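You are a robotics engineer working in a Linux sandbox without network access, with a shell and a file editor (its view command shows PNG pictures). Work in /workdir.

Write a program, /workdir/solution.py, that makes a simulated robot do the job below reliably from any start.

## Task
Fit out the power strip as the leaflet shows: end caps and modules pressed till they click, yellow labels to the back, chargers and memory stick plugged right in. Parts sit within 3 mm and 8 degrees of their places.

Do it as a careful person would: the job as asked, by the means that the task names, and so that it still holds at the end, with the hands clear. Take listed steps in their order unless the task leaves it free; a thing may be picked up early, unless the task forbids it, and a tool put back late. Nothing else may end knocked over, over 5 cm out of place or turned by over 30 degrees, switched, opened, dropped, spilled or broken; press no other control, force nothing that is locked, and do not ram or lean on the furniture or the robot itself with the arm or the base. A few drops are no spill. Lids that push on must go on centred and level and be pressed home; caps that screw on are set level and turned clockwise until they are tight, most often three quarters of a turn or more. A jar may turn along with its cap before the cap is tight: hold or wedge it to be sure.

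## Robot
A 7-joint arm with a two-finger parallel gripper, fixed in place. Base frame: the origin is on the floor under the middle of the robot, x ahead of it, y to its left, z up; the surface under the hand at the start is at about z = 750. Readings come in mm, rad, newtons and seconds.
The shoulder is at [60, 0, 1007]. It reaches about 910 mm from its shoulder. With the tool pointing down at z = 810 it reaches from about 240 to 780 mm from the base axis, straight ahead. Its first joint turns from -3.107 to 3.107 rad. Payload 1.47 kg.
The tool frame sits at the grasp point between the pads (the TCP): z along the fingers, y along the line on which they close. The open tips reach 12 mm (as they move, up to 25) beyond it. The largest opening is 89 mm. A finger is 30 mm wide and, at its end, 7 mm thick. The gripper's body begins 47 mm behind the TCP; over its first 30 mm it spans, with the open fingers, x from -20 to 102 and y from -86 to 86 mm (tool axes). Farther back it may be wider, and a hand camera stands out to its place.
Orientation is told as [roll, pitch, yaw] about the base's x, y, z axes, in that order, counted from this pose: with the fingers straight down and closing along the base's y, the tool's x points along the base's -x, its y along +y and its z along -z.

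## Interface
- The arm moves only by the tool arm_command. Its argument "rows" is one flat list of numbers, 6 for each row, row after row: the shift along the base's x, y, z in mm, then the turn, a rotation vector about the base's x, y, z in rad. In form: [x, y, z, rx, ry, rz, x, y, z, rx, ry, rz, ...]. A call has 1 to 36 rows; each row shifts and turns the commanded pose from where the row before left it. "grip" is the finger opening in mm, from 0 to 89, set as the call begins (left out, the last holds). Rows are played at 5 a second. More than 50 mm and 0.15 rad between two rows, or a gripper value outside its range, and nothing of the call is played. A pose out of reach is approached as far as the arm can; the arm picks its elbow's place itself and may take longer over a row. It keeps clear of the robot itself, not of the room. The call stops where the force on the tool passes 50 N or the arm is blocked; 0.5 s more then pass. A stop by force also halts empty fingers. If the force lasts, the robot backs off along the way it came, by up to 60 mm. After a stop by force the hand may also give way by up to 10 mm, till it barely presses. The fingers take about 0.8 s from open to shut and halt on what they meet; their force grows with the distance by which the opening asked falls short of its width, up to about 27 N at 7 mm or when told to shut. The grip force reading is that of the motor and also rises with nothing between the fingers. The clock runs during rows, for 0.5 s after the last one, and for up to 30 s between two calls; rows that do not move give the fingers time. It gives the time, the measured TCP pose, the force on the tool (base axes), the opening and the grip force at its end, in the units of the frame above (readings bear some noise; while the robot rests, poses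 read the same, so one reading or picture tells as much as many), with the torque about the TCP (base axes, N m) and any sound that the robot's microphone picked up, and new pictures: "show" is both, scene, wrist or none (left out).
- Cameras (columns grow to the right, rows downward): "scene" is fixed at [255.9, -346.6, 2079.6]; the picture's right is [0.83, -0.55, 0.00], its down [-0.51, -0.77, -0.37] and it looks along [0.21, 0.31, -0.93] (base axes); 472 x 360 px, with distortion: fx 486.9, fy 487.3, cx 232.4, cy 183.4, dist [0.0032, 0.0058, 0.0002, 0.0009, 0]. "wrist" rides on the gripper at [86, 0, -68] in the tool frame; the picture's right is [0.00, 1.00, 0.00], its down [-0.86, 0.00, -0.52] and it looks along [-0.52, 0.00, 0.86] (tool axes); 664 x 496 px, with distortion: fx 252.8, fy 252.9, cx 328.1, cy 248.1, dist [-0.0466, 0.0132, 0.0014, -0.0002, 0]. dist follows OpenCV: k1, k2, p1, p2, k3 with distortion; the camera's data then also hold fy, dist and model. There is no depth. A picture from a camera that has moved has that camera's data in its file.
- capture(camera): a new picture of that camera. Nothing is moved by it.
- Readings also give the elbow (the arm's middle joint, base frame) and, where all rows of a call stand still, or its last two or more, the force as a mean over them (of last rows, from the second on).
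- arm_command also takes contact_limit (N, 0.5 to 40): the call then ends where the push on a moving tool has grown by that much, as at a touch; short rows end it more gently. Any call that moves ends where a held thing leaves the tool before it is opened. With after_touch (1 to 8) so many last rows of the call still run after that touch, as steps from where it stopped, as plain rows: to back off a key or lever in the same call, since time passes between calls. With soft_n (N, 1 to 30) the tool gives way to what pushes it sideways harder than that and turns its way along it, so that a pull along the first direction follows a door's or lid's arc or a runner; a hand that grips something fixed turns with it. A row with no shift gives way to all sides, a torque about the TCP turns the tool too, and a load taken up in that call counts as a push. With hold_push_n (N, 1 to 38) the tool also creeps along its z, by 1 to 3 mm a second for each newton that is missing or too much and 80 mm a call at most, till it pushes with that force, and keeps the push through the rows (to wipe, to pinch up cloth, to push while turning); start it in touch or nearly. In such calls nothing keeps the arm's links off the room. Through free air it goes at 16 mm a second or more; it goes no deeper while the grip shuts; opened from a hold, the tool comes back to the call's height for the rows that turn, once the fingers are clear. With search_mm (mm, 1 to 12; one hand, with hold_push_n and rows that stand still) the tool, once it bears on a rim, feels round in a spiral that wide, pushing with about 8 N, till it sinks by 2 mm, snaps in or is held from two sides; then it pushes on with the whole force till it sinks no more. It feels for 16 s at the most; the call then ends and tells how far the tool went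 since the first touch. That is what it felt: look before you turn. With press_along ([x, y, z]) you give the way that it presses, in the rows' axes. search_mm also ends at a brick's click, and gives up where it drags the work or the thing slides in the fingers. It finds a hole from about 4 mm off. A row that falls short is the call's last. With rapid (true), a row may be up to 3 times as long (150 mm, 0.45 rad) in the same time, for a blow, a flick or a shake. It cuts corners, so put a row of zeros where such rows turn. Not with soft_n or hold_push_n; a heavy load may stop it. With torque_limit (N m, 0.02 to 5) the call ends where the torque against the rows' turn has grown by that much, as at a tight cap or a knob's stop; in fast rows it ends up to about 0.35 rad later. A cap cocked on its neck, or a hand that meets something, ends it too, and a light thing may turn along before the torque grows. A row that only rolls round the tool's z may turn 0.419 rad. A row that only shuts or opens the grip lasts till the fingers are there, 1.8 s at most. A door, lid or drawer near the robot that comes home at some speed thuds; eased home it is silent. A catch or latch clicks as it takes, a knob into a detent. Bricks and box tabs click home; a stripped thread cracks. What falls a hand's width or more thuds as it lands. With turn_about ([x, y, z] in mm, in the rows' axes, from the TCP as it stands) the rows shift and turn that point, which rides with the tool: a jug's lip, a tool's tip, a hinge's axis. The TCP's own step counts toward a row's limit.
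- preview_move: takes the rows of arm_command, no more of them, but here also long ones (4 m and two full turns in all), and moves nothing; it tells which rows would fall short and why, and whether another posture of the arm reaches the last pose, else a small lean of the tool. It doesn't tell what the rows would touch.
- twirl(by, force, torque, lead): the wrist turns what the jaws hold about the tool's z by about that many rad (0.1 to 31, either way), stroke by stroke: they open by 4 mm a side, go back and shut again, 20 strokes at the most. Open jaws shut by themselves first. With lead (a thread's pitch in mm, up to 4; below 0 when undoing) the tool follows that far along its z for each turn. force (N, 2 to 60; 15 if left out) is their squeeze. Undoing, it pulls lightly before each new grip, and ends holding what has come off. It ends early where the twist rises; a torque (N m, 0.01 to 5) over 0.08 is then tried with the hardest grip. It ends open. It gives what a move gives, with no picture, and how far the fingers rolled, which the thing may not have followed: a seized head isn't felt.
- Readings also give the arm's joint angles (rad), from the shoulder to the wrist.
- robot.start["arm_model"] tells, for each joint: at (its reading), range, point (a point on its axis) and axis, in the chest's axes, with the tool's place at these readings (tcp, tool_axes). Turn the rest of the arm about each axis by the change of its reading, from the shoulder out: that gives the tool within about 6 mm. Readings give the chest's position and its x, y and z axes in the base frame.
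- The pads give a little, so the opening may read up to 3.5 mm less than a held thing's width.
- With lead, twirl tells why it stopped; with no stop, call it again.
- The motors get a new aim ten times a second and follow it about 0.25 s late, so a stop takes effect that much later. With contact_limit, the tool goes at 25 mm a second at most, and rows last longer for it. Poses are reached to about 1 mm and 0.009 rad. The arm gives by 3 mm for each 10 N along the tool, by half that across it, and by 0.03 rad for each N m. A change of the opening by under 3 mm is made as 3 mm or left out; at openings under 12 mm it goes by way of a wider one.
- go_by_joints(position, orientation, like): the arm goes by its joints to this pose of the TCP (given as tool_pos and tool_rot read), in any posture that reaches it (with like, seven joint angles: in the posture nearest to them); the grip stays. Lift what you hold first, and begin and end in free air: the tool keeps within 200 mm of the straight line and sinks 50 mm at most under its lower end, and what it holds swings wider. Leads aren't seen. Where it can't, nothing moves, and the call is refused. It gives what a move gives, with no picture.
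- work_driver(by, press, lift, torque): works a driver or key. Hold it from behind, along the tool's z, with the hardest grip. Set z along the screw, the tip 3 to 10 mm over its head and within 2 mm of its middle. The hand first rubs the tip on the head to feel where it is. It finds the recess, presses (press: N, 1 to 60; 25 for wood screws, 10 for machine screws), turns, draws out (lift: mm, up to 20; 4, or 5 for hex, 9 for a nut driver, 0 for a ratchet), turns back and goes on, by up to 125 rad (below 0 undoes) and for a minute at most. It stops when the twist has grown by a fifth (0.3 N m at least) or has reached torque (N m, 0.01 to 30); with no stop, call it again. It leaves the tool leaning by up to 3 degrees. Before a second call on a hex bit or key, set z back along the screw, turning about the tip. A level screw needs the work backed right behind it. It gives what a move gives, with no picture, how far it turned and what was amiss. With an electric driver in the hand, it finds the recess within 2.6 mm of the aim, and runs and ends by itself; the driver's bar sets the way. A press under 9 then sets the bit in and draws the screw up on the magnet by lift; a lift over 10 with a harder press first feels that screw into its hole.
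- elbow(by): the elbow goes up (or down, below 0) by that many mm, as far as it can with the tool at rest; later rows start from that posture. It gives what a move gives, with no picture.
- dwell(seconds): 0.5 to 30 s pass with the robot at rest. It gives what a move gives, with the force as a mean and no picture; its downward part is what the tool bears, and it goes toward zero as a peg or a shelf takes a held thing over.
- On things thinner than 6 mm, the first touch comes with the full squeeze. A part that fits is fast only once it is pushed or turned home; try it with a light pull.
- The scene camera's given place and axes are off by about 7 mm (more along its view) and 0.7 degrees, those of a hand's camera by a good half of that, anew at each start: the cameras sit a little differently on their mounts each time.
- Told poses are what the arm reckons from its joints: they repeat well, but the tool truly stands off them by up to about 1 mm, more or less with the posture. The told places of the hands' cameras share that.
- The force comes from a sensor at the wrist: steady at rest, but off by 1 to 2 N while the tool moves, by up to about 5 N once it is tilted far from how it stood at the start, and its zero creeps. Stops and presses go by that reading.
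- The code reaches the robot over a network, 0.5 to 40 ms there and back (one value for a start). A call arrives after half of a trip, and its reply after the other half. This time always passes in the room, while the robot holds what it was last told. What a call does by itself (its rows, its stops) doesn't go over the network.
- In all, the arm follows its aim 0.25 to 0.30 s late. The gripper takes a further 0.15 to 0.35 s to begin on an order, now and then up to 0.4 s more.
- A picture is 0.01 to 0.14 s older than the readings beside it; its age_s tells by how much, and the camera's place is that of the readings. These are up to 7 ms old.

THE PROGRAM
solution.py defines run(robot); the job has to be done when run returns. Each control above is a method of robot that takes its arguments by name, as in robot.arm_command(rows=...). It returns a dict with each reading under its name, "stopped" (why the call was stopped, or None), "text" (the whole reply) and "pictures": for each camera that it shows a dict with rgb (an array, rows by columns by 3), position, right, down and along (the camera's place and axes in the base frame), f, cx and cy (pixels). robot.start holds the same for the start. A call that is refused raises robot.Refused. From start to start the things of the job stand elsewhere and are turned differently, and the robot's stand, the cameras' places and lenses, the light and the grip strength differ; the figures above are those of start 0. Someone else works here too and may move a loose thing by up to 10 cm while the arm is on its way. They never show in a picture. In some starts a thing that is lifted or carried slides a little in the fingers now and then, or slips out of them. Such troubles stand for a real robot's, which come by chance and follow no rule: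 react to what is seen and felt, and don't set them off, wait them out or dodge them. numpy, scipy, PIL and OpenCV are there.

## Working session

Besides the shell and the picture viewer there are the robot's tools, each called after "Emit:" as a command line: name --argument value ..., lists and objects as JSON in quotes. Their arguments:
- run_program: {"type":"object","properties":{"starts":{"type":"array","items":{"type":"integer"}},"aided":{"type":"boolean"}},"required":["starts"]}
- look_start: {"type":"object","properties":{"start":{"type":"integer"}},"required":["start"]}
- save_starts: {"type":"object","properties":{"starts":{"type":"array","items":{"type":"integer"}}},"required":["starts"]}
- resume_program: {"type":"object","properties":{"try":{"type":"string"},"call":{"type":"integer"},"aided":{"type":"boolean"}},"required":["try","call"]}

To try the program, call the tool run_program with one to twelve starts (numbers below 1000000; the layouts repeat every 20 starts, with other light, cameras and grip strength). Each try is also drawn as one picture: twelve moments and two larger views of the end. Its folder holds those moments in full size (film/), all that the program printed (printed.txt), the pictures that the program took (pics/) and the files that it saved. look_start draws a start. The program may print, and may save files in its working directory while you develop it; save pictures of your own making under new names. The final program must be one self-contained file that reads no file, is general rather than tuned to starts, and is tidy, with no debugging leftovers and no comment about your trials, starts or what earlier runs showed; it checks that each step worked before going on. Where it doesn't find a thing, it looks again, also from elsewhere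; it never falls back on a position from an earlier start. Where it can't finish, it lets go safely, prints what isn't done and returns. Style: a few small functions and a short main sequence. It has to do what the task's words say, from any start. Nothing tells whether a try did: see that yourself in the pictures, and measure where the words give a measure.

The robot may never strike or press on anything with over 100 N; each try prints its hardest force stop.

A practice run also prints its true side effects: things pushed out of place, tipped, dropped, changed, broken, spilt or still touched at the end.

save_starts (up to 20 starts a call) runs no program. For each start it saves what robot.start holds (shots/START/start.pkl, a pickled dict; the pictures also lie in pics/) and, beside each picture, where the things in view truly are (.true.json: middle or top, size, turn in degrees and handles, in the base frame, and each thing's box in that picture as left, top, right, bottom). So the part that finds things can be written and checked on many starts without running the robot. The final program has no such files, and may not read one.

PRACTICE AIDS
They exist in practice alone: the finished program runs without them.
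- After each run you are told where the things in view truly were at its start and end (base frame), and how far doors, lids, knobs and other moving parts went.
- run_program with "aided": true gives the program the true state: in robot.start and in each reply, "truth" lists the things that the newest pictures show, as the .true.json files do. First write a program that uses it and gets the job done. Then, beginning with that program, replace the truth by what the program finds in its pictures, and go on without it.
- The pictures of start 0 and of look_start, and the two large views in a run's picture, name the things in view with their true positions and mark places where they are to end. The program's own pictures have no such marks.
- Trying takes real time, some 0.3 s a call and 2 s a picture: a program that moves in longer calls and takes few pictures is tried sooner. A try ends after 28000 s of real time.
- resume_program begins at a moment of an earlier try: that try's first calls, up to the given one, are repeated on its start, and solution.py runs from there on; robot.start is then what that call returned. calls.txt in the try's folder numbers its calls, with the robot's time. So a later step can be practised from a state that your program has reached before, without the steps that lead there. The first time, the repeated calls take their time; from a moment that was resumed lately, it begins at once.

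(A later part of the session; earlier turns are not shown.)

```bash
cd /workdir; cat src/a_head.py src/b_shapes.py src/c_see.py
```

```text
"""Fit out the desk power strip as its leaflet shows.

Every thing is found by fitting its solid model to pictures of the wrist
camera. Each part is picked, measured in the hand, pressed home till it
clicks and checked by sight. Lengths are in mm, angles in rad, forces in N;
poses are 4 x 4 matrices.
"""
from contextlib import suppress
from copy import copy
from dataclasses import dataclass
from functools import cache, cached_property, partial
from itertools import combinations, cycle, product
from operator import itemgetter

import cv2
import numpy as np
from scipy.spatial import ConvexHull
from scipy.spatial.transform import Rotation

PI = np.pi
X, Y, Z = np.eye(3)
TABLE = 750
first = itemgetter(0)


class Trouble(Exception):
    """A step did not work out."""


# ---------------------------------------------------------------- poses

def shift(offset):
    pose = np.eye(4)
    pose[:3, 3] = offset
    return pose


def turn(rotation_vector):
    pose = np.eye(4)
    pose[:3, :3] = Rotation.from_rotvec(rotation_vector).as_matrix()
    return pose


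def inverse(pose):
    return np.linalg.inv(pose)


def place(pose, points):
    return np.asarray(points) @ pose[:3, :3].T + pose[:3, 3]


def rotation_of(pose):
    return Rotation.from_matrix(pose[:3, :3]).as_rotvec()


def nudged(pose, step, pivot):
    """The pose shifted by step[:3] and turned by step[3:] about a point."""
    return shift(pivot + step[:3]) @ turn(step[3:]) @ shift(-pivot) @ pose


def gap(pose, other):
    """Distance and angle between two poses."""
    between = inverse(pose) @ other
    return np.linalg.norm(between[:3, 3]), np.linalg.norm(rotation_of(between))


def unit(vectors):
    return vectors / np.maximum(np.linalg.norm(vectors, axis=-1, keepdims=True), 1e-9)


# ---------------------------------------------------------------- solid models

HUES = dict(yellow=50, orange=22, red=3, green=122, blue=220, purple=270)
COLOURS = ['black', 'charcoal', 'dark', 'dim', 'grey', 'light', 'metal', *HUES]


class Solid:
    """A convex piece of one colour. Of a shiny one, only the top is relied on."""

    def __init__(self, corners, colour=None, shiny=False):
        self.corners, self.colour, self.shiny = np.array(corners, float), colour, shiny

    @cached_property
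    def planes(self):
        return np.unique(ConvexHull(self.corners).equations.round(4) + 0.0, axis=0)

    def moved(self, pose):
        return Solid(place(pose, self.corners), self.colour, self.shiny)

    def depth(self, points):
        """How far each point lies behind each face."""
        return -(points @ self.planes[:, :3].T + self.planes[:, 3])

    def hides(self, points, eye):
        depth = self.depth(points) - 0.05
        rate = (eye - points) @ self.planes[:, :3].T
        crossing = depth / np.where(abs(rate) < 1e-9, 1e-9, rate)
        enter = np.where(rate <= -1e-9, crossing, 0).max(1)
        return np.maximum(enter, 0) < np.where(rate > -1e-9, crossing, 1).min(1)

    def edge_samples(self, spacing):
        """Rows of a point, the edge's direction and the normals of its two faces."""
        touching, normals = abs(self.depth(self.corners)) < 0.05, self.planes[:, :3]
        for i, j in combinations(range(len(normals)), 2):
            ends = self.corners[touching[:, i] & touching[:, j]]
            length = np.linalg.norm(ends[-1] - ends[0]) if len(ends) > 1 else 0
            if length > 2 and (not self.shiny or normals[[i, j], 2].max() > 0.9):
                for point in np.linspace(ends[0], ends[-1], max(1, int(length / spacing)) + 2)[1:-1]:
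                    yield point, (ends[-1] - ends[0]) / length, normals[i], normals[j]

    def face_samples(self, spacing):
        """Rows of a point and its face's normal."""
        steps = spacing * np.mgrid[-20:21, -20:21].reshape(2, -1).T
        for plane in self.planes:
            if not self.shiny or plane[2] > 0.9:
                corners = self.corners[abs(self.corners @ plane[:3] + plane[3]) < 0.05]
                grid = corners.mean(0) + steps @ np.linalg.svd(corners - corners.mean(0))[2][:2]
                rims = abs(self.planes[:, :3] @ plane[:3]) < 0.999
                yield from ((point, plane[:3]) for point in grid[(self.depth(grid)[:, rims] > 1.2).all(1)])


def block(xs, ys, zs, *looks):
    return Solid(list(product(xs, ys, zs)), *looks)


def rounded(half_x, half_y, radius, zs, colour, chamfer=0):
    """An upright block with round corners and a chamfer round its top."""
    rings = {(radius, zs[0]), (radius, zs[1] - chamfer), (radius - chamfer, zs[1])}
    return Solid([(sx * (half_x - radius + r * np.cos(a)), sy * (half_y - radius + r * np.sin(a)), z)
                  for sx, sy, a, (r, z) in product((-1, 1), (-1, 1), np.linspace(0, PI / 2, 4), rings)], colour)


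def mark(xs, ys, z, colour):
    """A patch of colour on a top face."""
    return block(xs, ys, (z - 0.5, z + 0.15), colour, True)


class Shape:
    """Solids that move as one, with samples along their edges and on their faces.

    Of a part's solids, the first is its head and the second its foot, which goes into the strip.
    """

    SIGHTS = unit(np.array([d for d in product(range(-2, 3), repeat=3) if max(map(abs, d)) == 2], float))

    def __init__(self, solids, spacing=3.0):
        self.solids = solids
        self.corners = np.vstack([s.corners for s in solids])
        self.middle = (self.corners.min(0) + self.corners.max(0)) / 2
        self.radius = np.linalg.norm(self.corners - self.middle, axis=1).max()
        coloured = [s for s in solids if s.colour]
        edges = np.array([row for s in coloured for row in s.edge_samples(spacing)])
        self.points, self.directions, self.sides = edges[:, 0], edges[:, 1], edges[:, 2:]
        faces = [(*row, COLOURS.index(s.colour)) for s in coloured for row in s.face_samples(1.7 * spacing)]
        self.spots, self.normals, self.colours = (np.array(column) for column in zip(*faces))

    def unhidden(self, points, eye):
        return ~np.any([s.hides(points, eye) for s in self.solids], axis=0)

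    def edges_seen(self, eye):
        """How well each edge sample shows: sharp edges in sight, and blunt ones where they make the outline."""
        facing = np.einsum('nij,nj->ni', self.sides, unit(eye - self.points))
        marked = ((self.sides[:, 0] * self.sides[:, 1]).sum(1) < 0.3) | (facing.prod(1) < 0)
        return self.unhidden(self.points, eye) * marked * np.clip(2.5 * facing.max(1), 0, 1)

    def spots_seen(self, eye):
        """How squarely each face sample shows."""
        return self.unhidden(self.spots, eye) * np.maximum((self.normals * unit(eye - self.spots)).sum(1), 0) ** 2

    @cached_property
    def sight_tables(self):
        """The same for each of the SIGHTS."""
        return [np.array([seen(self.middle + 300 * sight) for sight in self.SIGHTS], np.float32)
                for seen in (self.edges_seen, self.spots_seen)]

    def among(self, solids):
        """The same shape, partly hidden by other solids."""
        shape = copy(self)
        shape.solids = self.solids + solids
        return shape

    def laid(self, down):
        """Its pose on the plane z = 0, with that side down and its middle over the origin."""
        pose = turn(Rotation.align_vectors([-Z], [down])[0].as_rotvec()) @ shift(-self.middle)
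        return shift(-Z * place(pose, self.corners)[:, 2].min()) @ pose

    @cached_property
    def rests(self):
        """The ways it can rest on a table, upright first."""
        hull = Solid(self.corners)
        return [self.laid(hull.planes[np.argmax(hull.planes[:, :3] @ down / hull.depth(self.middle)), :3])
                for down in (-Z, X, -X, Y, -Y, Z)]

    @cached_property
    def leans(self):
        """Ways to lean on something, between those."""
        return [self.laid(down) for down in product((-1, 0, 1), repeat=3) if np.count_nonzero(down) > 1]

    def upended(self, pose):
        """The pose with the head's two ends swapped."""
        centre = self.solids[0].corners.mean(0)
        return pose @ shift(centre) @ turn(X * PI) @ shift(-centre)

    def nearest_rest(self, pose):
        """The rest, turned about the vertical, that comes nearest to this attitude."""
        rest = max(self.rests, key=lambda rest: rest[2, :3] @ pose[2, :3])
        spin = pose[:2, :3] @ rest[:2, :3].T
        return turn(Z * np.arctan2(spin[1, 0] - spin[0, 1], spin.trace())) @ rest


def module_shape(width, colour, marks=()):
    half, foot = width / 2 - 0.1, width / 2 - 2.5
    stem = [(sx * (foot - inset), sy * (20 - inset), z)
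            for sx, sy, (inset, z) in product((-1, 1), (-1, 1), ((1.7, 0), (0, 2), (0, 28)))]
    return Shape([block((-half, half), (-22.4, 22.4), (27.2, 38.8), colour), Solid(stem, 'dark'),
                  mark((1.8 - half, half - 1.8), (14.2, 21.1), 38.8, 'yellow'), *marks])


def charger_shape(colour, *marks):
    pins = [block((x - 1.7, x + 1.7), (-1.7, 1.7), (0, 19.3), 'metal') for x in (-9.5, 9.5)]
    return Shape([rounded(17.8, 9.9, 6.5, (19.3, 68.7), colour), *pins, *marks])


DIVIDERS = (-114.8, -69.25, -23.7, 21.95, 45.15, 68.35, 91.6, 114.8)
BAYS = [(left + right) / 2 for left, right in zip(DIVIDERS, DIVIDERS[1:])]
STRIP = ([block((-154.7, 154.7), (-42.3, 42.3), (0, 6), 'dark')]
         + [block((-116.8, 116.8), (20.6 * s, 28.8 * s), (6, 41.8), 'light', True) for s in (-1, 1)]
         + [block((126.2 * s, 135.5 * s), (-19.4, 19.4), (6, 38.6), 'light', True) for s in (-1, 1)]
         + [block((x - 2.2, x + 2.2), (-20.6, 20.6), (6, 41.8), 'dark', True) for x in DIVIDERS]
         + [block((x - 6, x + 6), (-12, 12), (6, 12.9), 'yellow', True) for x in BAYS])
CAP = Shape([rounded(12.8, 28.7, 2.5, (0, 44.6), 'charcoal', 2),
             block((-6.5, 6.5), (-20.6, 20.6), (-0.15, 0.5), 'black')])
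STICK = Shape([rounded(4.4, 8.9, 2.5, (12.2, 54.7), 'blue'), block((-2.2, 2.2), (-6, 6), (0, 12.2), 'metal')])


@dataclass(eq=False)
class Part:
    name: str
    shape: Shape
    along: float        # its place along the strip
    seat: float         # height of its lowest point over the table when home
    mouth: float        # the same when it just begins to enter
    stand: float = 3    # the same when it stands ready, in a tray or holder
    pose: np.ndarray = None
    pressed: bool = False   # heard or felt to be home
    staged: bool = False    # set down on bare table, ready to be tipped over
    bumps: int = 0          # how often the fingers met something on their way to it
    earlier: list = ()      # views of the table from before it was last picked up

    @property
    def plug(self):
        """Plugs can't stand by themselves."""
        return self.stand > 3

    @property
    def middle(self):
        return place(self.pose, self.shape.middle)


def leaflet():
    """The parts in the leaflet's order."""
    def module(name, bay, width, colour, *marks):
        return Part(name, module_shape(width, colour, marks), BAYS[bay], 14, 42)

    return [Part('left end cap', CAP, -130.7, 8, 38),
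            Part('right end cap', CAP, 130.7, 8, 38),
            module('switch module', 0, 45, 'grey', mark((-9, 9), (-16, 10), 41, 'red')),
            module('white socket module', 1, 45, 'light'),
            module('orange socket module', 2, 45, 'orange'),
            module('usb module', 3, 22.5, 'blue', mark((-2.7, 2.7), (-6.3, 6.3), 38.8, 'dark')),
            module('network module', 4, 22.5, 'green'),
            module('video module', 5, 22.5, 'purple'),
            module('blank module', 6, 22.5, 'dark'),
            Part('white charger', charger_shape('light', mark((-4.4, 4.4), (-1.6, 1.6), 68.7, 'dark')),
                 BAYS[1], 34, 53, 7),
            Part('black charger', charger_shape('dim'), BAYS[2], 34, 53, 7),
            Part('memory stick', STICK, BAYS[3], 41, 53, 14)]


# ---------------------------------------------------------------- seeing

DOWNWARD = turn(PI * Y)
MOUNT_LEEWAY = np.array([4, 4, 6, 0.008, 0.008, 0.008])
STANDING = np.diag([10, 10, 2, 0.01, 0.01, 0.2])
TUMBLED = np.diag([10, 10, 10, 0.2, 0.2, 0.2])
LEVEL = np.diag([10, 10, 5, 0.0001, 0.0001, 0.2])
SLIDING = np.diag([3, 3, 0.2, 0.0001, 0.0001, 0.02])
SEATED = np.diag([1, 1, 3, 0.01, 0.01, 0.02])
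UNCALIBRATED = np.diag([10, 10, 8, 0.02, 0.02, 0.1])


def tool_pose(reading):
    rotation = Rotation.from_euler('xyz', reading['tool_rot']).as_rotvec()
    return shift(reading['tool_pos']) @ turn(rotation) @ DOWNWARD


def tip_reach(opening):
    """How far the fingertips stand out beyond the TCP."""
    return np.interp(opening, (0, 9, 30, 45, 58, 70, 89), (24.7, 25.4, 25.2, 23.8, 21.9, 18.8, 12.5))


def finger_blocks(opening):
    """Boxes round the fingers and their links, in the tool frame."""
    tip, pad = tip_reach(opening), opening / 2
    return [block((-wide, wide), (side * pad, side * (pad + thick)), (tip - back, tip - front))
            for side in (-1, 1)
            for wide, thick, front, back in ((15, 13, 0, 38), (18, 20, 36, 50), (18, 45, 48, 70))]


def ramp(values, zero, one):
    return np.clip((values - zero) / (one - zero), 0, 1)


class View:
    """An undistorted wrist picture, white balanced on the table, and its camera."""

    def __init__(self, picture, reading, mount):
        self.lens = np.array([[picture['f'], 0, picture['cx']], [0, picture['fy'], picture['cy']], [0, 0, 1]])
        axes = np.array([picture['right'], picture['down'], picture['along']]).T
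        self.told = shift(picture['position']) @ turn(Rotation.from_matrix(axes).as_rotvec())
        self.tool, self.opening, self.mount = tool_pose(reading), reading['opening'], mount
        self.image = cv2.undistort(picture['rgb'].astype(np.float32), self.lens, np.array(picture['dist']))
        self.mask_hand()
        pixels = self.image[self.free][::7]
        level = pixels.sum(1)
        table = (level >= np.percentile(level, 60)) & (level <= np.percentile(level, 85))
        self.image = cv2.GaussianBlur(self.image / np.median(pixels[table], axis=0), (0, 0), 0.7)

    def mask_hand(self, *held):
        """Mark the pixels that the hand, and the solids that it holds, leave free."""
        hand = np.zeros(self.image.shape[:2], np.uint8)
        for solid in (*finger_blocks(self.opening), *held):
            outline = self.project(place(self.tool, solid.corners)).round().astype(np.int32)
            cv2.fillConvexPoly(hand, cv2.convexHull(outline), 1)
        hand[int(self.project(place(self.tool, [18, 0, -38]))[1]):] = 1
        hand[[0, -1]] = hand[:, [0, -1]] = 1
        self.free = cv2.dilate(hand, np.ones((9, 9), np.uint8)) == 0

    @cached_property
    def tints(self):
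        """How well each pixel fits each of the COLOURS."""
        hue, saturation, value = cv2.split(cv2.cvtColor(self.image, cv2.COLOR_RGB2HSV))
        plain = ramp(saturation * value, 0.17, 0.09)
        vivid = ramp(saturation, 0.15, 0.3) * ramp(saturation * value, 0.04, 0.1)
        return np.array([ramp(value, 0.1, 0.05),
                         plain * ramp(value, 0.025, 0.045) * ramp(value, 0.55, 0.33),
                         plain * ramp(value, 0.55, 0.33),
                         plain * ramp(value, 0.8, 0.4),
                         plain * ramp(value, 0.1, 0.2) * ramp(value, 0.7, 0.55),
                         plain * ramp(value, 0.4, 0.65),
                         plain,
                         *(vivid * ramp(abs((hue - own + 180) % 360 - 180), 22, 10) for own in HUES.values())])

    def grain(self, blur):
        """Edge strength, and the same times the cosine and sine of twice the edge's slant."""
        dx, dy = (cv2.Sobel(self.image, cv2.CV_32F, *order) / 8 for order in ((1, 0), (0, 1)))
        tensor = np.dstack([dx * dx + dy * dy, dx * dx - dy * dy, 2 * dx * dy]).reshape(*self.free.shape, 3, 3).sum(3)
        power = tensor[..., :1] + 1e-9
        grain = tensor / power * ramp(np.sqrt(power), 0.015, 0.05) * self.free[..., None]
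        return cv2.GaussianBlur(grain, (0, 0), blur) * max(1, 0.6 * blur)

    def camera(self, mount=None):
        mount = self.mount if mount is None else mount
        return self.told @ shift(mount[:3]) @ turn(mount[3:])

    def project(self, points, mount=None):
        rays = place(inverse(self.camera(mount)), points) @ self.lens.T
        return rays[..., :2] / np.maximum(rays[..., 2:], 1)

    def scale(self, point):
        """Pixels to the mm at a point."""
        return self.lens[0, 0] / np.linalg.norm(point - self.told[:3, 3])

    def pixel(self, uv):
        """Index of the nearest pixel."""
        rows, columns = self.free.shape
        return (np.clip(uv[..., 1] + 0.5, 0, rows - 1).astype(int),
                np.clip(uv[..., 0] + 0.5, 0, columns - 1).astype(int))

    def shows(self, shape, pose):
        """Whether most of the shape lies in the free part of the picture."""
        return self.free[self.pixel(self.project(place(pose, shape.points)))].mean() > 0.7

    def edge_offsets(self, uv, normals, reach):
        """Distance along each normal to the likeliest edge, and that edge's contrast."""
        across = np.arange(-reach - 1, reach + 1.1, 0.5)
        grid = (uv[:, None, None] + across[:, None, None] * normals[:, None, None]
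                + np.arange(-2, 3)[:, None] * (normals[:, ::-1] * [1, -1])[:, None, None])
        samples = cv2.remap(self.image, grid.reshape(len(uv), -1, 2).astype(np.float32), None, cv2.INTER_CUBIC)
        profile = samples.reshape(len(uv), len(across), -1, 3).mean(2)
        slope = np.linalg.norm(profile[:, 2:] - profile[:, :-2], axis=2)
        before, at, after, across = slope[:, :-2], slope[:, 1:-1], slope[:, 2:], across[2:-2]
        merit = (at >= before) * (at > after) * np.minimum(at, 0.12) * np.exp(-2 * (across / reach) ** 2)
        best = np.arange(len(uv)), merit.argmax(1)
        fine = (before - after)[best] / np.minimum((before - 2 * at + after)[best], -1e-9) / 4
        return across[best[1]] + np.clip(fine, -0.3, 0.3), np.where(merit[best] > 0, at[best], 0)


def edge_matches(shape, pose, view, reach):
    """Model edge points in sight, their normals in the picture, the edges found, their contrast and weight."""
    weights = shape.edges_seen(place(inverse(pose), view.camera()[:3, 3]))
    uv = view.project(place(pose, shape.points))
    along = view.project(place(pose, shape.points + shape.directions)) - uv
    lengths = np.linalg.norm(along, axis=1)
    keep = (weights > 0) & (lengths > 0.25 * np.median(lengths)) & view.free[view.pixel(uv)]
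    if not keep.any():
        return None
    normals = unit(along[keep])[:, ::-1] * [1, -1]
    offsets, contrast = view.edge_offsets(uv[keep], normals, reach)
    return shape.points[keep], normals, uv[keep] + offsets[:, None] * normals, contrast, weights[keep]


def fit(shape, pose, views, leeway, reaches=(6, 4, 3, 2), own_poses=None):
    """The pose that lays the model's edges on those in the pictures.

    leeway holds, as columns, the likely errors of the given pose (shift and turn). Given the pose
    that each view shows on its own, the error of the camera's mount is fitted too, and written
    into the array that the views share.
    """
    pivot, mount, count = place(pose, shape.middle), views[0].mount, leeway.shape[1]
    calibrate = own_poses is not None
    state = np.r_[np.zeros(count), mount / MOUNT_LEEWAY if calibrate else []]

    def unpack(values):
        return (nudged(pose, leeway @ values[:count], pivot),
                values[count:] * MOUNT_LEEWAY if calibrate else mount)

    def misses(values):
        guess, error = unpack(values)
        return np.concatenate([((view.project(place(guess, points), error) - found) * normals).sum(1)
                               for view, (points, normals, found, *_) in matches])

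    for reach in reaches:
        guesses, own_poses = own_poses or [unpack(state)[0]] * len(views), None
        matches = [(view, edge_matches(shape, guess, view, reach)) for view, guess in zip(views, guesses)]
        matches = [match for match in matches if match[1]]
        if not matches:
            break
        trust = np.concatenate([ramp(contrast, 0, 0.1) ** 2 * weights for _, (*_, contrast, weights) in matches])
        here = misses(state)
        slopes = np.array([misses(state + 0.001 * e) - here for e in np.eye(len(state))]) / 0.001
        for _ in range(4):
            miss = misses(state)
            weighted = slopes * trust / (1 + (miss / (0.2 * reach)) ** 2)
            state -= np.linalg.solve(weighted @ slopes.T + np.eye(len(state)), weighted @ miss + state)
        mount[:] = unpack(state)[1]
    return unpack(state)[0]


def colour_score(colours, seen, fits):
    """Mean fit of the face samples seen, with small patches of colour counting for more."""
    member = (colours[:, None] == np.unique(colours)).astype(np.float32)
    weights = np.sqrt(seen @ member)
    return (((seen * fits) @ member) / (weights + 1e-6)).sum(-1) / (weights.sum(-1) + 1e-6)


def likeness(shape, pose, view):
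    """From 0 to 1: how well the picture bears out the shape at that pose."""
    match = edge_matches(shape, pose, view, 2)
    if not match:
        return 0.0
    points, _, found, contrast, weights = match
    miss = np.linalg.norm(view.project(place(pose, points)) - found, axis=1)
    edges = np.average(ramp(contrast, 0.01, 0.04) * ramp(miss, 1.5, 0.6), weights=weights)
    pixel = view.pixel(view.project(place(pose, shape.spots)))
    facing = shape.spots_seen(place(inverse(pose), view.camera()[:3, 3]))
    seen = facing * view.free[pixel]
    colours = colour_score(shape.colours, seen, view.tints[(shape.colours, *pixel)])
    return edges * colours * ramp(seen.sum() / (facing.sum() + 1e-6), 0.1, 0.4)


def rough_poses(shape, rests, view, sites, count):
    """The likeliest poses of a shape that rests in one of these ways at one of the sites, with any turn."""
    if not len(sites):
        return []
    camera, middle = view.camera(), place(rests[0], shape.middle)
    scale = view.scale(sites.mean(0) + middle)
    grain, tints = view.grain(1.5 * scale), np.where(view.free, view.tints, 0.5)
    main = cv2.dilate(view.tints[COLOURS.index(shape.solids[0].colour)], np.ones((int(36 * scale),) * 2))
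    busy = cv2.blur(grain[..., 0], (int(2 * shape.radius * scale),) * 2)
    sites = sites[((main > 0.5) & (busy > 0.05))[view.pixel(view.project(sites + middle))]]
    edges = slice(None, None, len(shape.points) // 100 + 1)
    spots = np.concatenate([group[::len(group) // 60 + 1] for group in
                            (np.flatnonzero(shape.colours == c) for c in np.unique(shape.colours))])
    to_picture = view.lens @ camera[:3, :3].T
    rays = (to_picture @ (sites - camera[:3, 3]).T).astype(np.float32)

    def pixels(points, among):
        u, v, w = rays[:, among, None] + (to_picture @ points.T).astype(np.float32)[:, None]
        u, v = np.clip(u / w, 0, grain.shape[1] - 1), np.clip(v / w, 0, grain.shape[0] - 1)
        return u, v, (v + 0.5).astype(np.int32) * grain.shape[1] + (u + 0.5).astype(np.int32)

    def scores_at(pose):
        sight = ((camera[:3, 3] - sites - middle) @ (pose[:3, :3] @ Shape.SIGHTS.T)).argmax(1)
        index = pixels(place(pose, shape.spots[spots]), slice(None))[2] + shape.colours[spots] * view.free.size
        scores = colour_score(shape.colours[spots], shape.sight_tables[1][:, spots][sight], tints.take(index))
        good = scores > 0.45
        u, v, index = pixels(place(pose, shape.points[edges]), good)
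        du, dv, dw = (to_picture @ pose[:3, :3] @ shape.directions[edges].T).astype(np.float32)
        du, dv, found = du - u * dw, dv - v * dw, grain.reshape(-1, 3).take(index, axis=0)
        along = ((dv * dv - du * du) * found[..., 1] - 2 * du * dv * found[..., 2]) / (du * du + dv * dv + 1e-9)
        seen = shape.sight_tables[0][:, edges][sight[good]]
        scores[good] *= (seen * np.clip(along, 0, 0.5)).sum(1) / seen.sum(1) * 2
        return scores * good

    yaws = np.linspace(0, 2 * PI, int(0.7 * shape.radius), endpoint=False)
    poses = np.array([turn(Z * yaw) @ rest for rest in rests for yaw in yaws])
    scores, best = np.array([scores_at(pose) for pose in poses]), []
    while len(best) < count and scores.size and scores.max() > 0.05:
        i, j = np.unravel_index(scores.argmax(), scores.shape)
        best.append(shift(sites[j]) @ poses[i])
        alike = np.linalg.norm((poses - poses[i])[:, :3, :3], axis=(1, 2)) * shape.radius < 30
        scores[np.ix_(alike, np.linalg.norm(sites - sites[j], axis=1) < 12)] = 0
    return best


def sites_round(centre, radius, height):
    grid = 4.0 * np.mgrid[-radius // 4:radius // 4 + 1, -radius // 4:radius // 4 + 1, :1].reshape(3, -1).T
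    return grid[np.linalg.norm(grid, axis=1) <= radius] + [*centre[:2], height]


def sites_under(view, height):
    return sites_round(view.camera()[:3, 3], 280, height)


def sighting(shape, guess, view, leeway=STANDING):
    """The likeness and the pose that fits best near a guess."""
    pose = fit(shape, guess, [view], leeway, (max(6, round(5 * view.scale(guess[:3, 3]))), 5, 4, 3, 2))
    return likeness(shape, pose, view), pose


def sightings(shape, rest, view, sites, leeway=STANDING):
    """Those of a shape that rests so at one of the sites, best first."""
    found = [sighting(shape, pose, view, leeway) for pose in rough_poses(shape, [rest], view, sites, 4)]
    return sorted(found, key=first, reverse=True)
```

```bash
cd /workdir; cat src/d_hand.py src/e_bench.py
```

```text
# ---------------------------------------------------------------- the arm

SHOULDER = np.array([60, 0, 1007])
WIDE_OPEN = 89
FULL_FORCE = 33


def bearing(point):
    return np.arctan2(point[1], point[0] - SHOULDER[0])


def polar(angle, radius, height):
    return np.array([SHOULDER[0] + radius * np.cos(angle), radius * np.sin(angle), height])


def course(pose):
    """Place, tilt and yaw of a tool pose; the yaw is counted so that it never crosses the wrist's stop."""
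    axis = np.cross(-Z, pose[:3, 2])
    tilt = unit(axis) * np.arctan2(np.linalg.norm(axis), -pose[2, 2])
    level, angle = turn(-tilt) @ pose, bearing(pose[:3, 3])
    return np.r_[pose[:3, 3], tilt, angle + (np.arctan2(-level[1, 0], -level[0, 0]) - angle) % (2 * PI)]


def waypoints(start, goal, corners=()):
    """Poses one row apart, on a way that passes over the corners."""
    ends = course(start), course(goal)
    change, line = ends[1] - ends[0], np.array([point[:2] for point in (ends[0], *corners, ends[1])])
    run = np.r_[0, np.linalg.norm(np.diff(line, axis=0), axis=1).cumsum()]
    count = max(np.hypot(run[-1], change[2]) / 45, (np.linalg.norm(change[3:6]) + abs(change[6])) / 0.14)
    steps = np.linspace(*ends, int(count) + 2)
    steps[:, :2] = np.transpose([np.interp(np.linspace(0, run[-1], len(steps)), run, axis) for axis in line.T])
    return [shift(step[:3]) @ turn(step[3:6]) @ turn(Z * step[6]) @ DOWNWARD for step in steps]


def wrist_twist(pose):
    return abs(course(pose)[6] - bearing(pose[:3, 3]) - PI)


def reachable(pose):
    """Whether the arm gets to this tool pose, and a little above it."""
    wrist = place(pose, -247 * Z) - SHOULDER + [[0, 0, 0], [0, 0, 80]]
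    along = wrist @ pose[:3, 2]
    across = np.linalg.norm(np.cross(wrist, pose[:3, 2]), axis=1)
    out, pointing = (pose[:3, 3] - SHOULDER)[:2], pose[:2, 2]
    nearest = np.interp(np.linalg.norm(pointing) * np.sign(pointing @ out), (0, 0.5, 0.77, 0.87, 0.94),
                        (230, 270, 345, 390, 450))
    return np.hypot(along, across - 76).max() < 632 and np.linalg.norm(out) > nearest and wrist_twist(pose) < 2.65


def camera_at(point, yaw, pitch):
    """The tool pose that puts the wrist camera at this point."""
    return shift(point) @ turn(Z * yaw) @ turn(Y * pitch) @ DOWNWARD @ shift([-86, 0, 68])


class Hand:
    """The arm with its gripper and camera."""

    def __init__(self, robot):
        self.robot, self.reading = robot, robot.start
        self.mount = np.zeros(6)    # how far the camera truly sits off its told place
        self.held = None            # a held part's pose in the tool frame
        self.clicks = 0

    @property
    def pose(self):
        return tool_pose(self.reading)

    @property
    def force(self):
        return np.array(self.reading['wrist_force'])

    @property
    def opening(self):
        return self.reading['opening']

    def play(self, rows, **options):
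        """Play rows and come to rest. True if a touch or the end of a search stopped them."""
        flat, opening = [float(value) for value in np.r_[np.ravel(rows), np.zeros(6)]], self.opening
        self.reading = self.robot.arm_command(rows=flat, **options)
        self.clicks += 'snap' in self.reading['text']
        stopped = self.reading['stopped']
        if self.held is not None and self.opening < opening - 4:
            self.held = None
            raise Trouble('it slipped out of the fingers')
        if stopped and 'as much as was asked' not in stopped and 'search_mm' not in options:
            raise Trouble(stopped)
        return bool(stopped)

    def nudge(self, step, **options):
        count = int(np.linalg.norm(step) / 40) + 1
        return self.play([np.r_[step / count, 0, 0, 0]] * count, **options)

    def move(self, goal, corners=(), **options):
        poses = waypoints(self.pose, goal, corners)
        rows = [np.r_[b[:3, 3] - a[:3, 3], rotation_of(b @ inverse(a))] for a, b in zip(poses, poses[1:])]
        for done in range(0, len(rows), 35):
            if self.play(rows[done:done + 35], **options):
                raise Trouble('the hand met something on its way')
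        distance, angle = gap(self.pose, goal)
        if distance > 8 or angle > 0.06:
            raise Trouble('the arm fell short of a pose')

    def grip(self, opening):
        self.play(np.zeros((3, 6)), grip=float(min(opening, WIDE_OPEN)))

    def rise(self, height):
        if height > self.pose[2, 3] + 2:
            self.nudge(Z * (height - self.pose[2, 3]))

    def go_home(self):
        """Bring the arm to its plain posture, over the middle of the table."""
        self.rise(1030)
        with suppress(self.robot.Refused):
            self.reading = self.robot.go_by_joints(position=[430, 0, 1030], orientation=[0, 0, PI],
                                                   like=[0, 0, 0, 2, 0, 1.2, 0])

    def unwind(self):
        """The same, if the elbow or the wrist has swung far round."""
        joints = self.reading['joint angles']
        if abs(joints[2]) > 1 or abs(joints[4]) > 1.3:
            self.go_home()

    def look(self):
        return View(self.robot.capture(camera='wrist')['pictures']['wrist'], self.reading, self.mount)

    def look_from(self, pose):
        self.move(pose)
        return self.look()

    def feel_in(self, force, width):
        """Sink till something bears, feel round for the way in, and push with that force."""
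        self.play(np.zeros((2, 6)), hold_push_n=force, search_mm=width, press_along=[0, 0, -1])
        self.ease()

    def push(self, travel):
        """Push down till a click, till the full force moves nothing more, or for that far.

        Sideways force is relieved as it grows.
        """
        floor, clicks = self.pose[2, 3] - travel, self.clicks
        if self.force[2] < 3:
            self.nudge(-Z * travel, contact_limit=5)
        for _ in range(40):
            height, borne = self.pose[2, 3], self.force[2]
            if self.clicks > clicks or height < floor + 1:
                break
            self.nudge(np.r_[self.force[:2] / 10, -np.clip((FULL_FORCE + 2 - borne) / 2, 0, 3)])
            if min(borne, self.force[2]) > FULL_FORCE and height - self.pose[2, 3] < 0.15:
                break
        self.ease()

    def ease(self):
        for _ in range(3):
            if np.linalg.norm(self.force) > 4:
                self.nudge(self.force / [10, 10, 2])


# ---------------------------------------------------------------- what is where

SURE = 0.55


class Relief:
    """The height of what stands on the table, on a grid of 1 mm, widened by a margin."""

    CORNER, SIZE = np.array([0, -800]), np.array([1000, 1600])

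    def __init__(self, solids, floor, margin):
        heights = np.full(self.SIZE[::-1], floor, np.float32)
        for solid in sorted(solids, key=lambda solid: solid.corners[:, 2].max()):
            outline = cv2.convexHull((solid.corners[:, :2] - self.CORNER).round().astype(np.int32))
            cv2.fillConvexPoly(heights, outline, float(max(floor, solid.corners[:, 2].max())))
        self.heights = cv2.dilate(heights, np.ones((2 * margin + 1,) * 2))

    def room(self, pose, points):
        """How far these points could sink."""
        points = place(pose, points)
        column, row = np.clip(points[:, :2] - self.CORNER + 0.5, 0, self.SIZE - 1).astype(int).T
        return (points[:, 2] - self.heights[row, column]).min()


class Bench:
    """The strip and the parts, as last seen."""

    def __init__(self, hand):
        self.hand, self.parts, self.fitted = hand, leaflet(), []
        self.strip, self.strip_shape, self.views = None, Shape(STRIP, 5), []
        self.outlooks = cycle([(610, 0.35, 0), (590, 0.45, 0.15), (620, 0.3, -0.15), (500, 0.2, 0)])

    @property
    def loose(self):
        return [part for part in self.parts if part not in self.fitted]

    def seat(self, part, height=None):
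        return self.strip @ shift([part.along, 0, part.seat if height is None else height])

    def in_mouth(self, part, pose):
        """Whether a part at that pose sticks in its place, the right way round, home or not."""
        off = inverse(self.seat(part)) @ pose
        return (np.linalg.norm(off[:2, 3]) < 4 and off[2, 3] < part.mouth - part.seat - 2
                and np.linalg.norm(rotation_of(off)) < 0.14)

    def relief(self, floor, margin, without=None):
        things = [(self.strip_shape, self.strip)]
        things += [(part.shape, part.pose) for part in self.loose if part.pose is not None and part is not without]
        return Relief([solid.moved(pose) for shape, pose in things for solid in shape.solids], floor, margin)

    def add_to_strip(self, part):
        self.fitted.append(part)
        part.pose = self.seat(part)
        home = shift([part.along, 0, part.seat])
        self.strip_shape = Shape(self.strip_shape.solids + [solid.moved(home) for solid in part.shape.solids], 5)

    def survey(self):
        """Look over the table, each time from other places, and find the strip and the loose parts.

        After the first time, also look closely at where the hand last worked.
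        """
        hand, near = self.hand, None if self.strip is None else self.hand.pose[:3, 3]
        hand.go_home()
        hand.grip(WIDE_OPEN)
        radius, pitch, offset = next(self.outlooks)
        stands = [(polar(angle, radius, 1080), angle, pitch) for angle in np.linspace(0.7, -0.7, 5) + offset]
        if near is not None:
            centre = polar(bearing(near), np.clip(np.linalg.norm((near - SHOULDER)[:2]), 360, 600), 1000)
            stands += [(centre + place(turn(Z * angle), 60 * X), angle, 0.25) for angle in bearing(near) + np.r_[-1.2, 0, 1.2]]
        self.views = [hand.look_from(camera_at(eye, PI + angle, pitch)) for eye, angle, pitch in stands]
        self.find_strip()
        self.find_parts(near)

    def find_strip(self):
        shape, known = self.strip_shape, self.strip is not None
        found = [sighting(shape, self.strip, view, SLIDING) for view in self.views] if known else []
        if max(found, key=first, default=[0])[0] < 0.7:
            for view in self.views:
                found += sightings(shape, shape.rests[0], view, sites_under(view, TABLE), LEVEL if known else UNCALIBRATED)
        score, pose = max(found, key=first, default=(0, None))
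        LOG('strip', score, pose[:3, 3])
        if score < SURE:
            raise Trouble("the strip can't be found")
        pose = shift([*pose[:2, 3], self.strip[2, 3] if known else TABLE]) @ shape.nearest_rest(pose)
        self.strip = fit(shape, pose, self.views, SLIDING) if known else self.calibrate(pose)

    def calibrate(self, pose):
        """Look at the strip from all sides, to learn both its pose and how the camera truly sits."""
        shape, views, own_poses = self.strip_shape, [], []
        self.hand.move(camera_at(polar(0, 480, 1080), PI, 0))
        for yaw, pitch, back, height in ((0.5, 0, 70, 220), (0.5, 0.5, 0, 220), (1, 0.25, 40, 240),
                                         (1.5, 0.5, 0, 220), (1.5, 0, 70, 220)):
            eye = pose[:3, 3] + place(turn(Z * yaw * PI), [-back, 0, height])
            view = self.hand.look_from(camera_at(eye, yaw * PI, pitch))
            found = sightings(shape, shape.rests[0], view, sites_round(pose[:3, 3], 120, TABLE), UNCALIBRATED)
            if found and found[0][0] > SURE:
                views.append(view)
                own_poses.append(found[0][1])
        if len(views) >= 3:
            pose = fit(shape, pose, views, LEVEL, (6, 4, 3, 2, 2), own_poses=own_poses)
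            for view in views + self.views:
                view.mask_hand()
            LOG('calibrated', pose[:3, 3], self.hand.mount * [1, 1, 1, 57.3, 57.3, 57.3], [round(float(likeness(shape, pose, view)), 2) for view in views])
            if np.median([likeness(shape, pose, view) for view in views]) > 0.7:
                return pose
        self.hand.mount[:] = 0
        raise Trouble("the strip can't be made out from near by")

    def find_parts(self, near):
        """Give each loose part its likeliest pose, the surest first. The search widens for those still missing."""
        claims = [(*self.borne_out(part, part.pose, 0.65 if part is not self.loose[0] else 0), part)
                  for part in self.loose if part.pose is not None]
        for part in self.loose:
            part.pose, part.staged = None, False
        for search, enough in ((partial(self.astray, near), 0.6), (self.standing, 0.6), (self.fallen, 0.45)):
            claims += [(*self.borne_out(part, pose), part) for part in self.loose if part.pose is None
                       for pose in search(part) if self.may_be_at(part, pose)]
            for score, pose, part in sorted(claims, key=first, reverse=True):
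                if score > enough and part.pose is None and self.unclaimed(part, pose):
                    part.pose = self.as_handed(part, pose, self.strip[:3, 0] if self.on_strip(pose[:3, 3]) else -Y)
                    LOG('found', part.name, score, ERR(part, part.pose))

    def astray(self, near, part):
        """Poses for the part in work round where it was lost: it may lie anyhow, on the strip too."""
        if near is None or part is not self.loose[0]:
            return
        yield from (self.seat(part, height) for height in range(part.seat, part.mouth + 1, 4))
        shape, views, sites = part.shape, self.views[-3:], sites_round(near, 200, TABLE + 2)
        on, beside = self.on_strip(sites), self.on_strip(sites, 40)
        raised = np.vstack([sites[beside & ~on], *(sites[on] + Z * height for height in (10, 30, 50))])
        searches = [([rest], sites[~beside], 2) for rest in shape.rests] + [([rest], raised, 2) for rest in shape.rests]
        for view in views:
            found = [sighting(shape, pose, view, TUMBLED) for rests, among, count in [*searches, (shape.leans, raised, 6)]
                     for pose in rough_poses(shape, rests, view, among, count)]
            likely = [pose for score, pose in sorted(found, key=first, reverse=True) if score > 0.3 and self.is_new(part, pose)]
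            for pose in likely[:4]:
                ray = unit(place(pose, shape.middle) - view.camera()[:3, 3])
                for guess, depth in product((pose, shape.upended(pose)), (-10, 0, 10)):
                    guess = shift(ray * depth) @ guess
                    yield fit(self.in_sight(part, guess), guess, views, TUMBLED, (5, 4, 3))

    def standing(self, part):
        return [pose for view in self.views for pose in self.candidates(part, view, part.shape.rests[:1])]

    def fallen(self, part):
        return [pose for view in self.views for pose in self.candidates(part, view, part.shape.rests[1:])]

    def on_strip(self, points, margin=0):
        return (abs(place(inverse(self.strip), points)[..., :2]) - margin < (150, 38)).all(-1)

    def candidates(self, part, view, rests, near=None):
        """Poses that one view suggests for a part that rests in one of these ways, off the strip."""
        for rest in rests:
            height = TABLE + (part.stand if rest[2, 2] > 0.9 else 2)
            sites = sites_under(view, height) if near is None else sites_round(near, 130, height)
            found = sightings(part.shape, rest, view, sites[~self.on_strip(sites)])
            yield from (pose for score, pose in found if score > 0.4)

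    def in_sight(self, part, pose):
        """A part's shape at a pose, with the strip hiding what it would."""
        solids = self.strip_shape.solids if self.on_strip(pose[:3, 3], 40) else []
        return part.shape.among([solid.moved(inverse(pose) @ self.strip) for solid in solids])

    def borne_out(self, part, pose, if_unseen=0):
        """The likeness and the pose on which the survey's views agree."""
        shape = self.in_sight(part, pose)
        views = [view for view in self.views if view.shows(shape, pose)]
        if not views:
            return if_unseen, pose
        pose = fit(shape, pose, views, STANDING, (3, 2))
        return np.mean(sorted([0.4] + [likeness(shape, pose, view) for view in views])[-3:]), pose

    def is_new(self, part, pose):
        """Whether nothing like the part was there while the part was known to be elsewhere."""
        shape = self.in_sight(part, pose)
        return all(likeness(shape, pose, view) < 0.4 for view in part.earlier)

    def may_be_at(self, part, pose):
        """Whether the pose is new, and sinks neither into the table nor into the strip."""
        points = place(inverse(self.strip) @ pose, part.shape.points)
        sunk = max(solid.depth(points).min(1).max() for solid in self.strip_shape.solids)
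        lowest = points[:, 2].max() - 48 if self.on_strip(place(pose, part.shape.middle), -12) else points[:, 2].min() + 6
        return lowest > 0 and (sunk < 4 or self.in_mouth(part, pose)) and self.is_new(part, pose)

    def unclaimed(self, part, pose):
        """Whether no other part is known to be there."""
        others = [other.middle for other in self.parts if other.pose is not None and other is not part]
        return all(np.linalg.norm(place(pose, part.shape.middle) - other) > 18 for other in others)

    @staticmethod
    def as_handed(part, pose, way):
        """Plugs and caps look the same both ways round: keep their x axis pointing that way."""
        return pose @ turn(Z * PI) if (part.plug or part.shape is CAP) and pose[:3, 0] @ way < 0 else pose

    def look_for(self, part):
        """Take a close look at a part that should be under the hand, or else near by."""
        view, shape = self.hand.look(), part.shape
        sites = sites_round(part.middle, 12, place(part.pose, shape.corners)[:, 2].min())
        others = [sighting(shape, shape.upended(part.pose), view),
                  *sightings(shape, shape.nearest_rest(part.pose), view, sites)]
        score, pose = sighting(self.in_sight(part, part.pose), part.pose, view)
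        if max(score, max(others, key=first)[0]) < 0.7:
            LOG('not at its place', part.name, score, ERR(part, part.pose))
            others += [(likeness(shape, other, view), other) for other in
                       self.candidates(part, view, shape.rests, part.middle) if self.unclaimed(part, other)]
        if max(others, key=first)[0] > score + 0.08:
            score, pose = max(others, key=first)
        if score < 0.5:
            raise Trouble('it is not where it was')
        part.staged &= np.linalg.norm(place(pose, shape.middle) - part.middle) < 30
        part.pose = self.as_handed(part, pose, part.pose[:3, 0])
        LOG('close', part.name, score, ERR(part, part.pose))

    def track_strip(self, view):
        shape = self.strip_shape
        pose = fit(shape, self.strip, [view], SLIDING)
        found = [(likeness(shape, pose, view), pose)]
        if found[0][0] < 0.7:
            found += sightings(shape, shape.rests[0], view, sites_round(pose[:3, 3], 120, self.strip[2, 3]), SLIDING)
        score, pose = max(found, key=first)
        LOG('track strip', found[0][0], score, (pose - self.strip)[:3, 3], np.degrees(rotation_of(pose @ inverse(self.strip))[2]))
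        if score < SURE:
            raise Trouble('the strip is not where it was')
        self.strip = pose

    def work_spots(self, part):
        """Patches of bare table within easy reach, near a part and well out from the robot first."""
        relief, spots = self.relief(TABLE, 20, part), []
        for radius, angle in product((380, 420, 460, 500), np.arange(-0.9, 0.91, 0.1)):
            spot = polar(angle, radius, TABLE)
            patch = sites_round(spot, 64, TABLE)
            pixels = [(view, view.pixel(view.project(patch))) for view in self.views]
            shades = [np.percentile(view.image[pixel].min(1), 3) for view, pixel in pixels if view.free[pixel].all()]
            if max(shades, default=0) > 0.72 and relief.room(np.eye(4), patch) > -1:
                spots.append(spot)
        return sorted(spots, key=lambda spot: np.linalg.norm(spot - part.middle) - 2 * np.linalg.norm(spot - SHOULDER))
```

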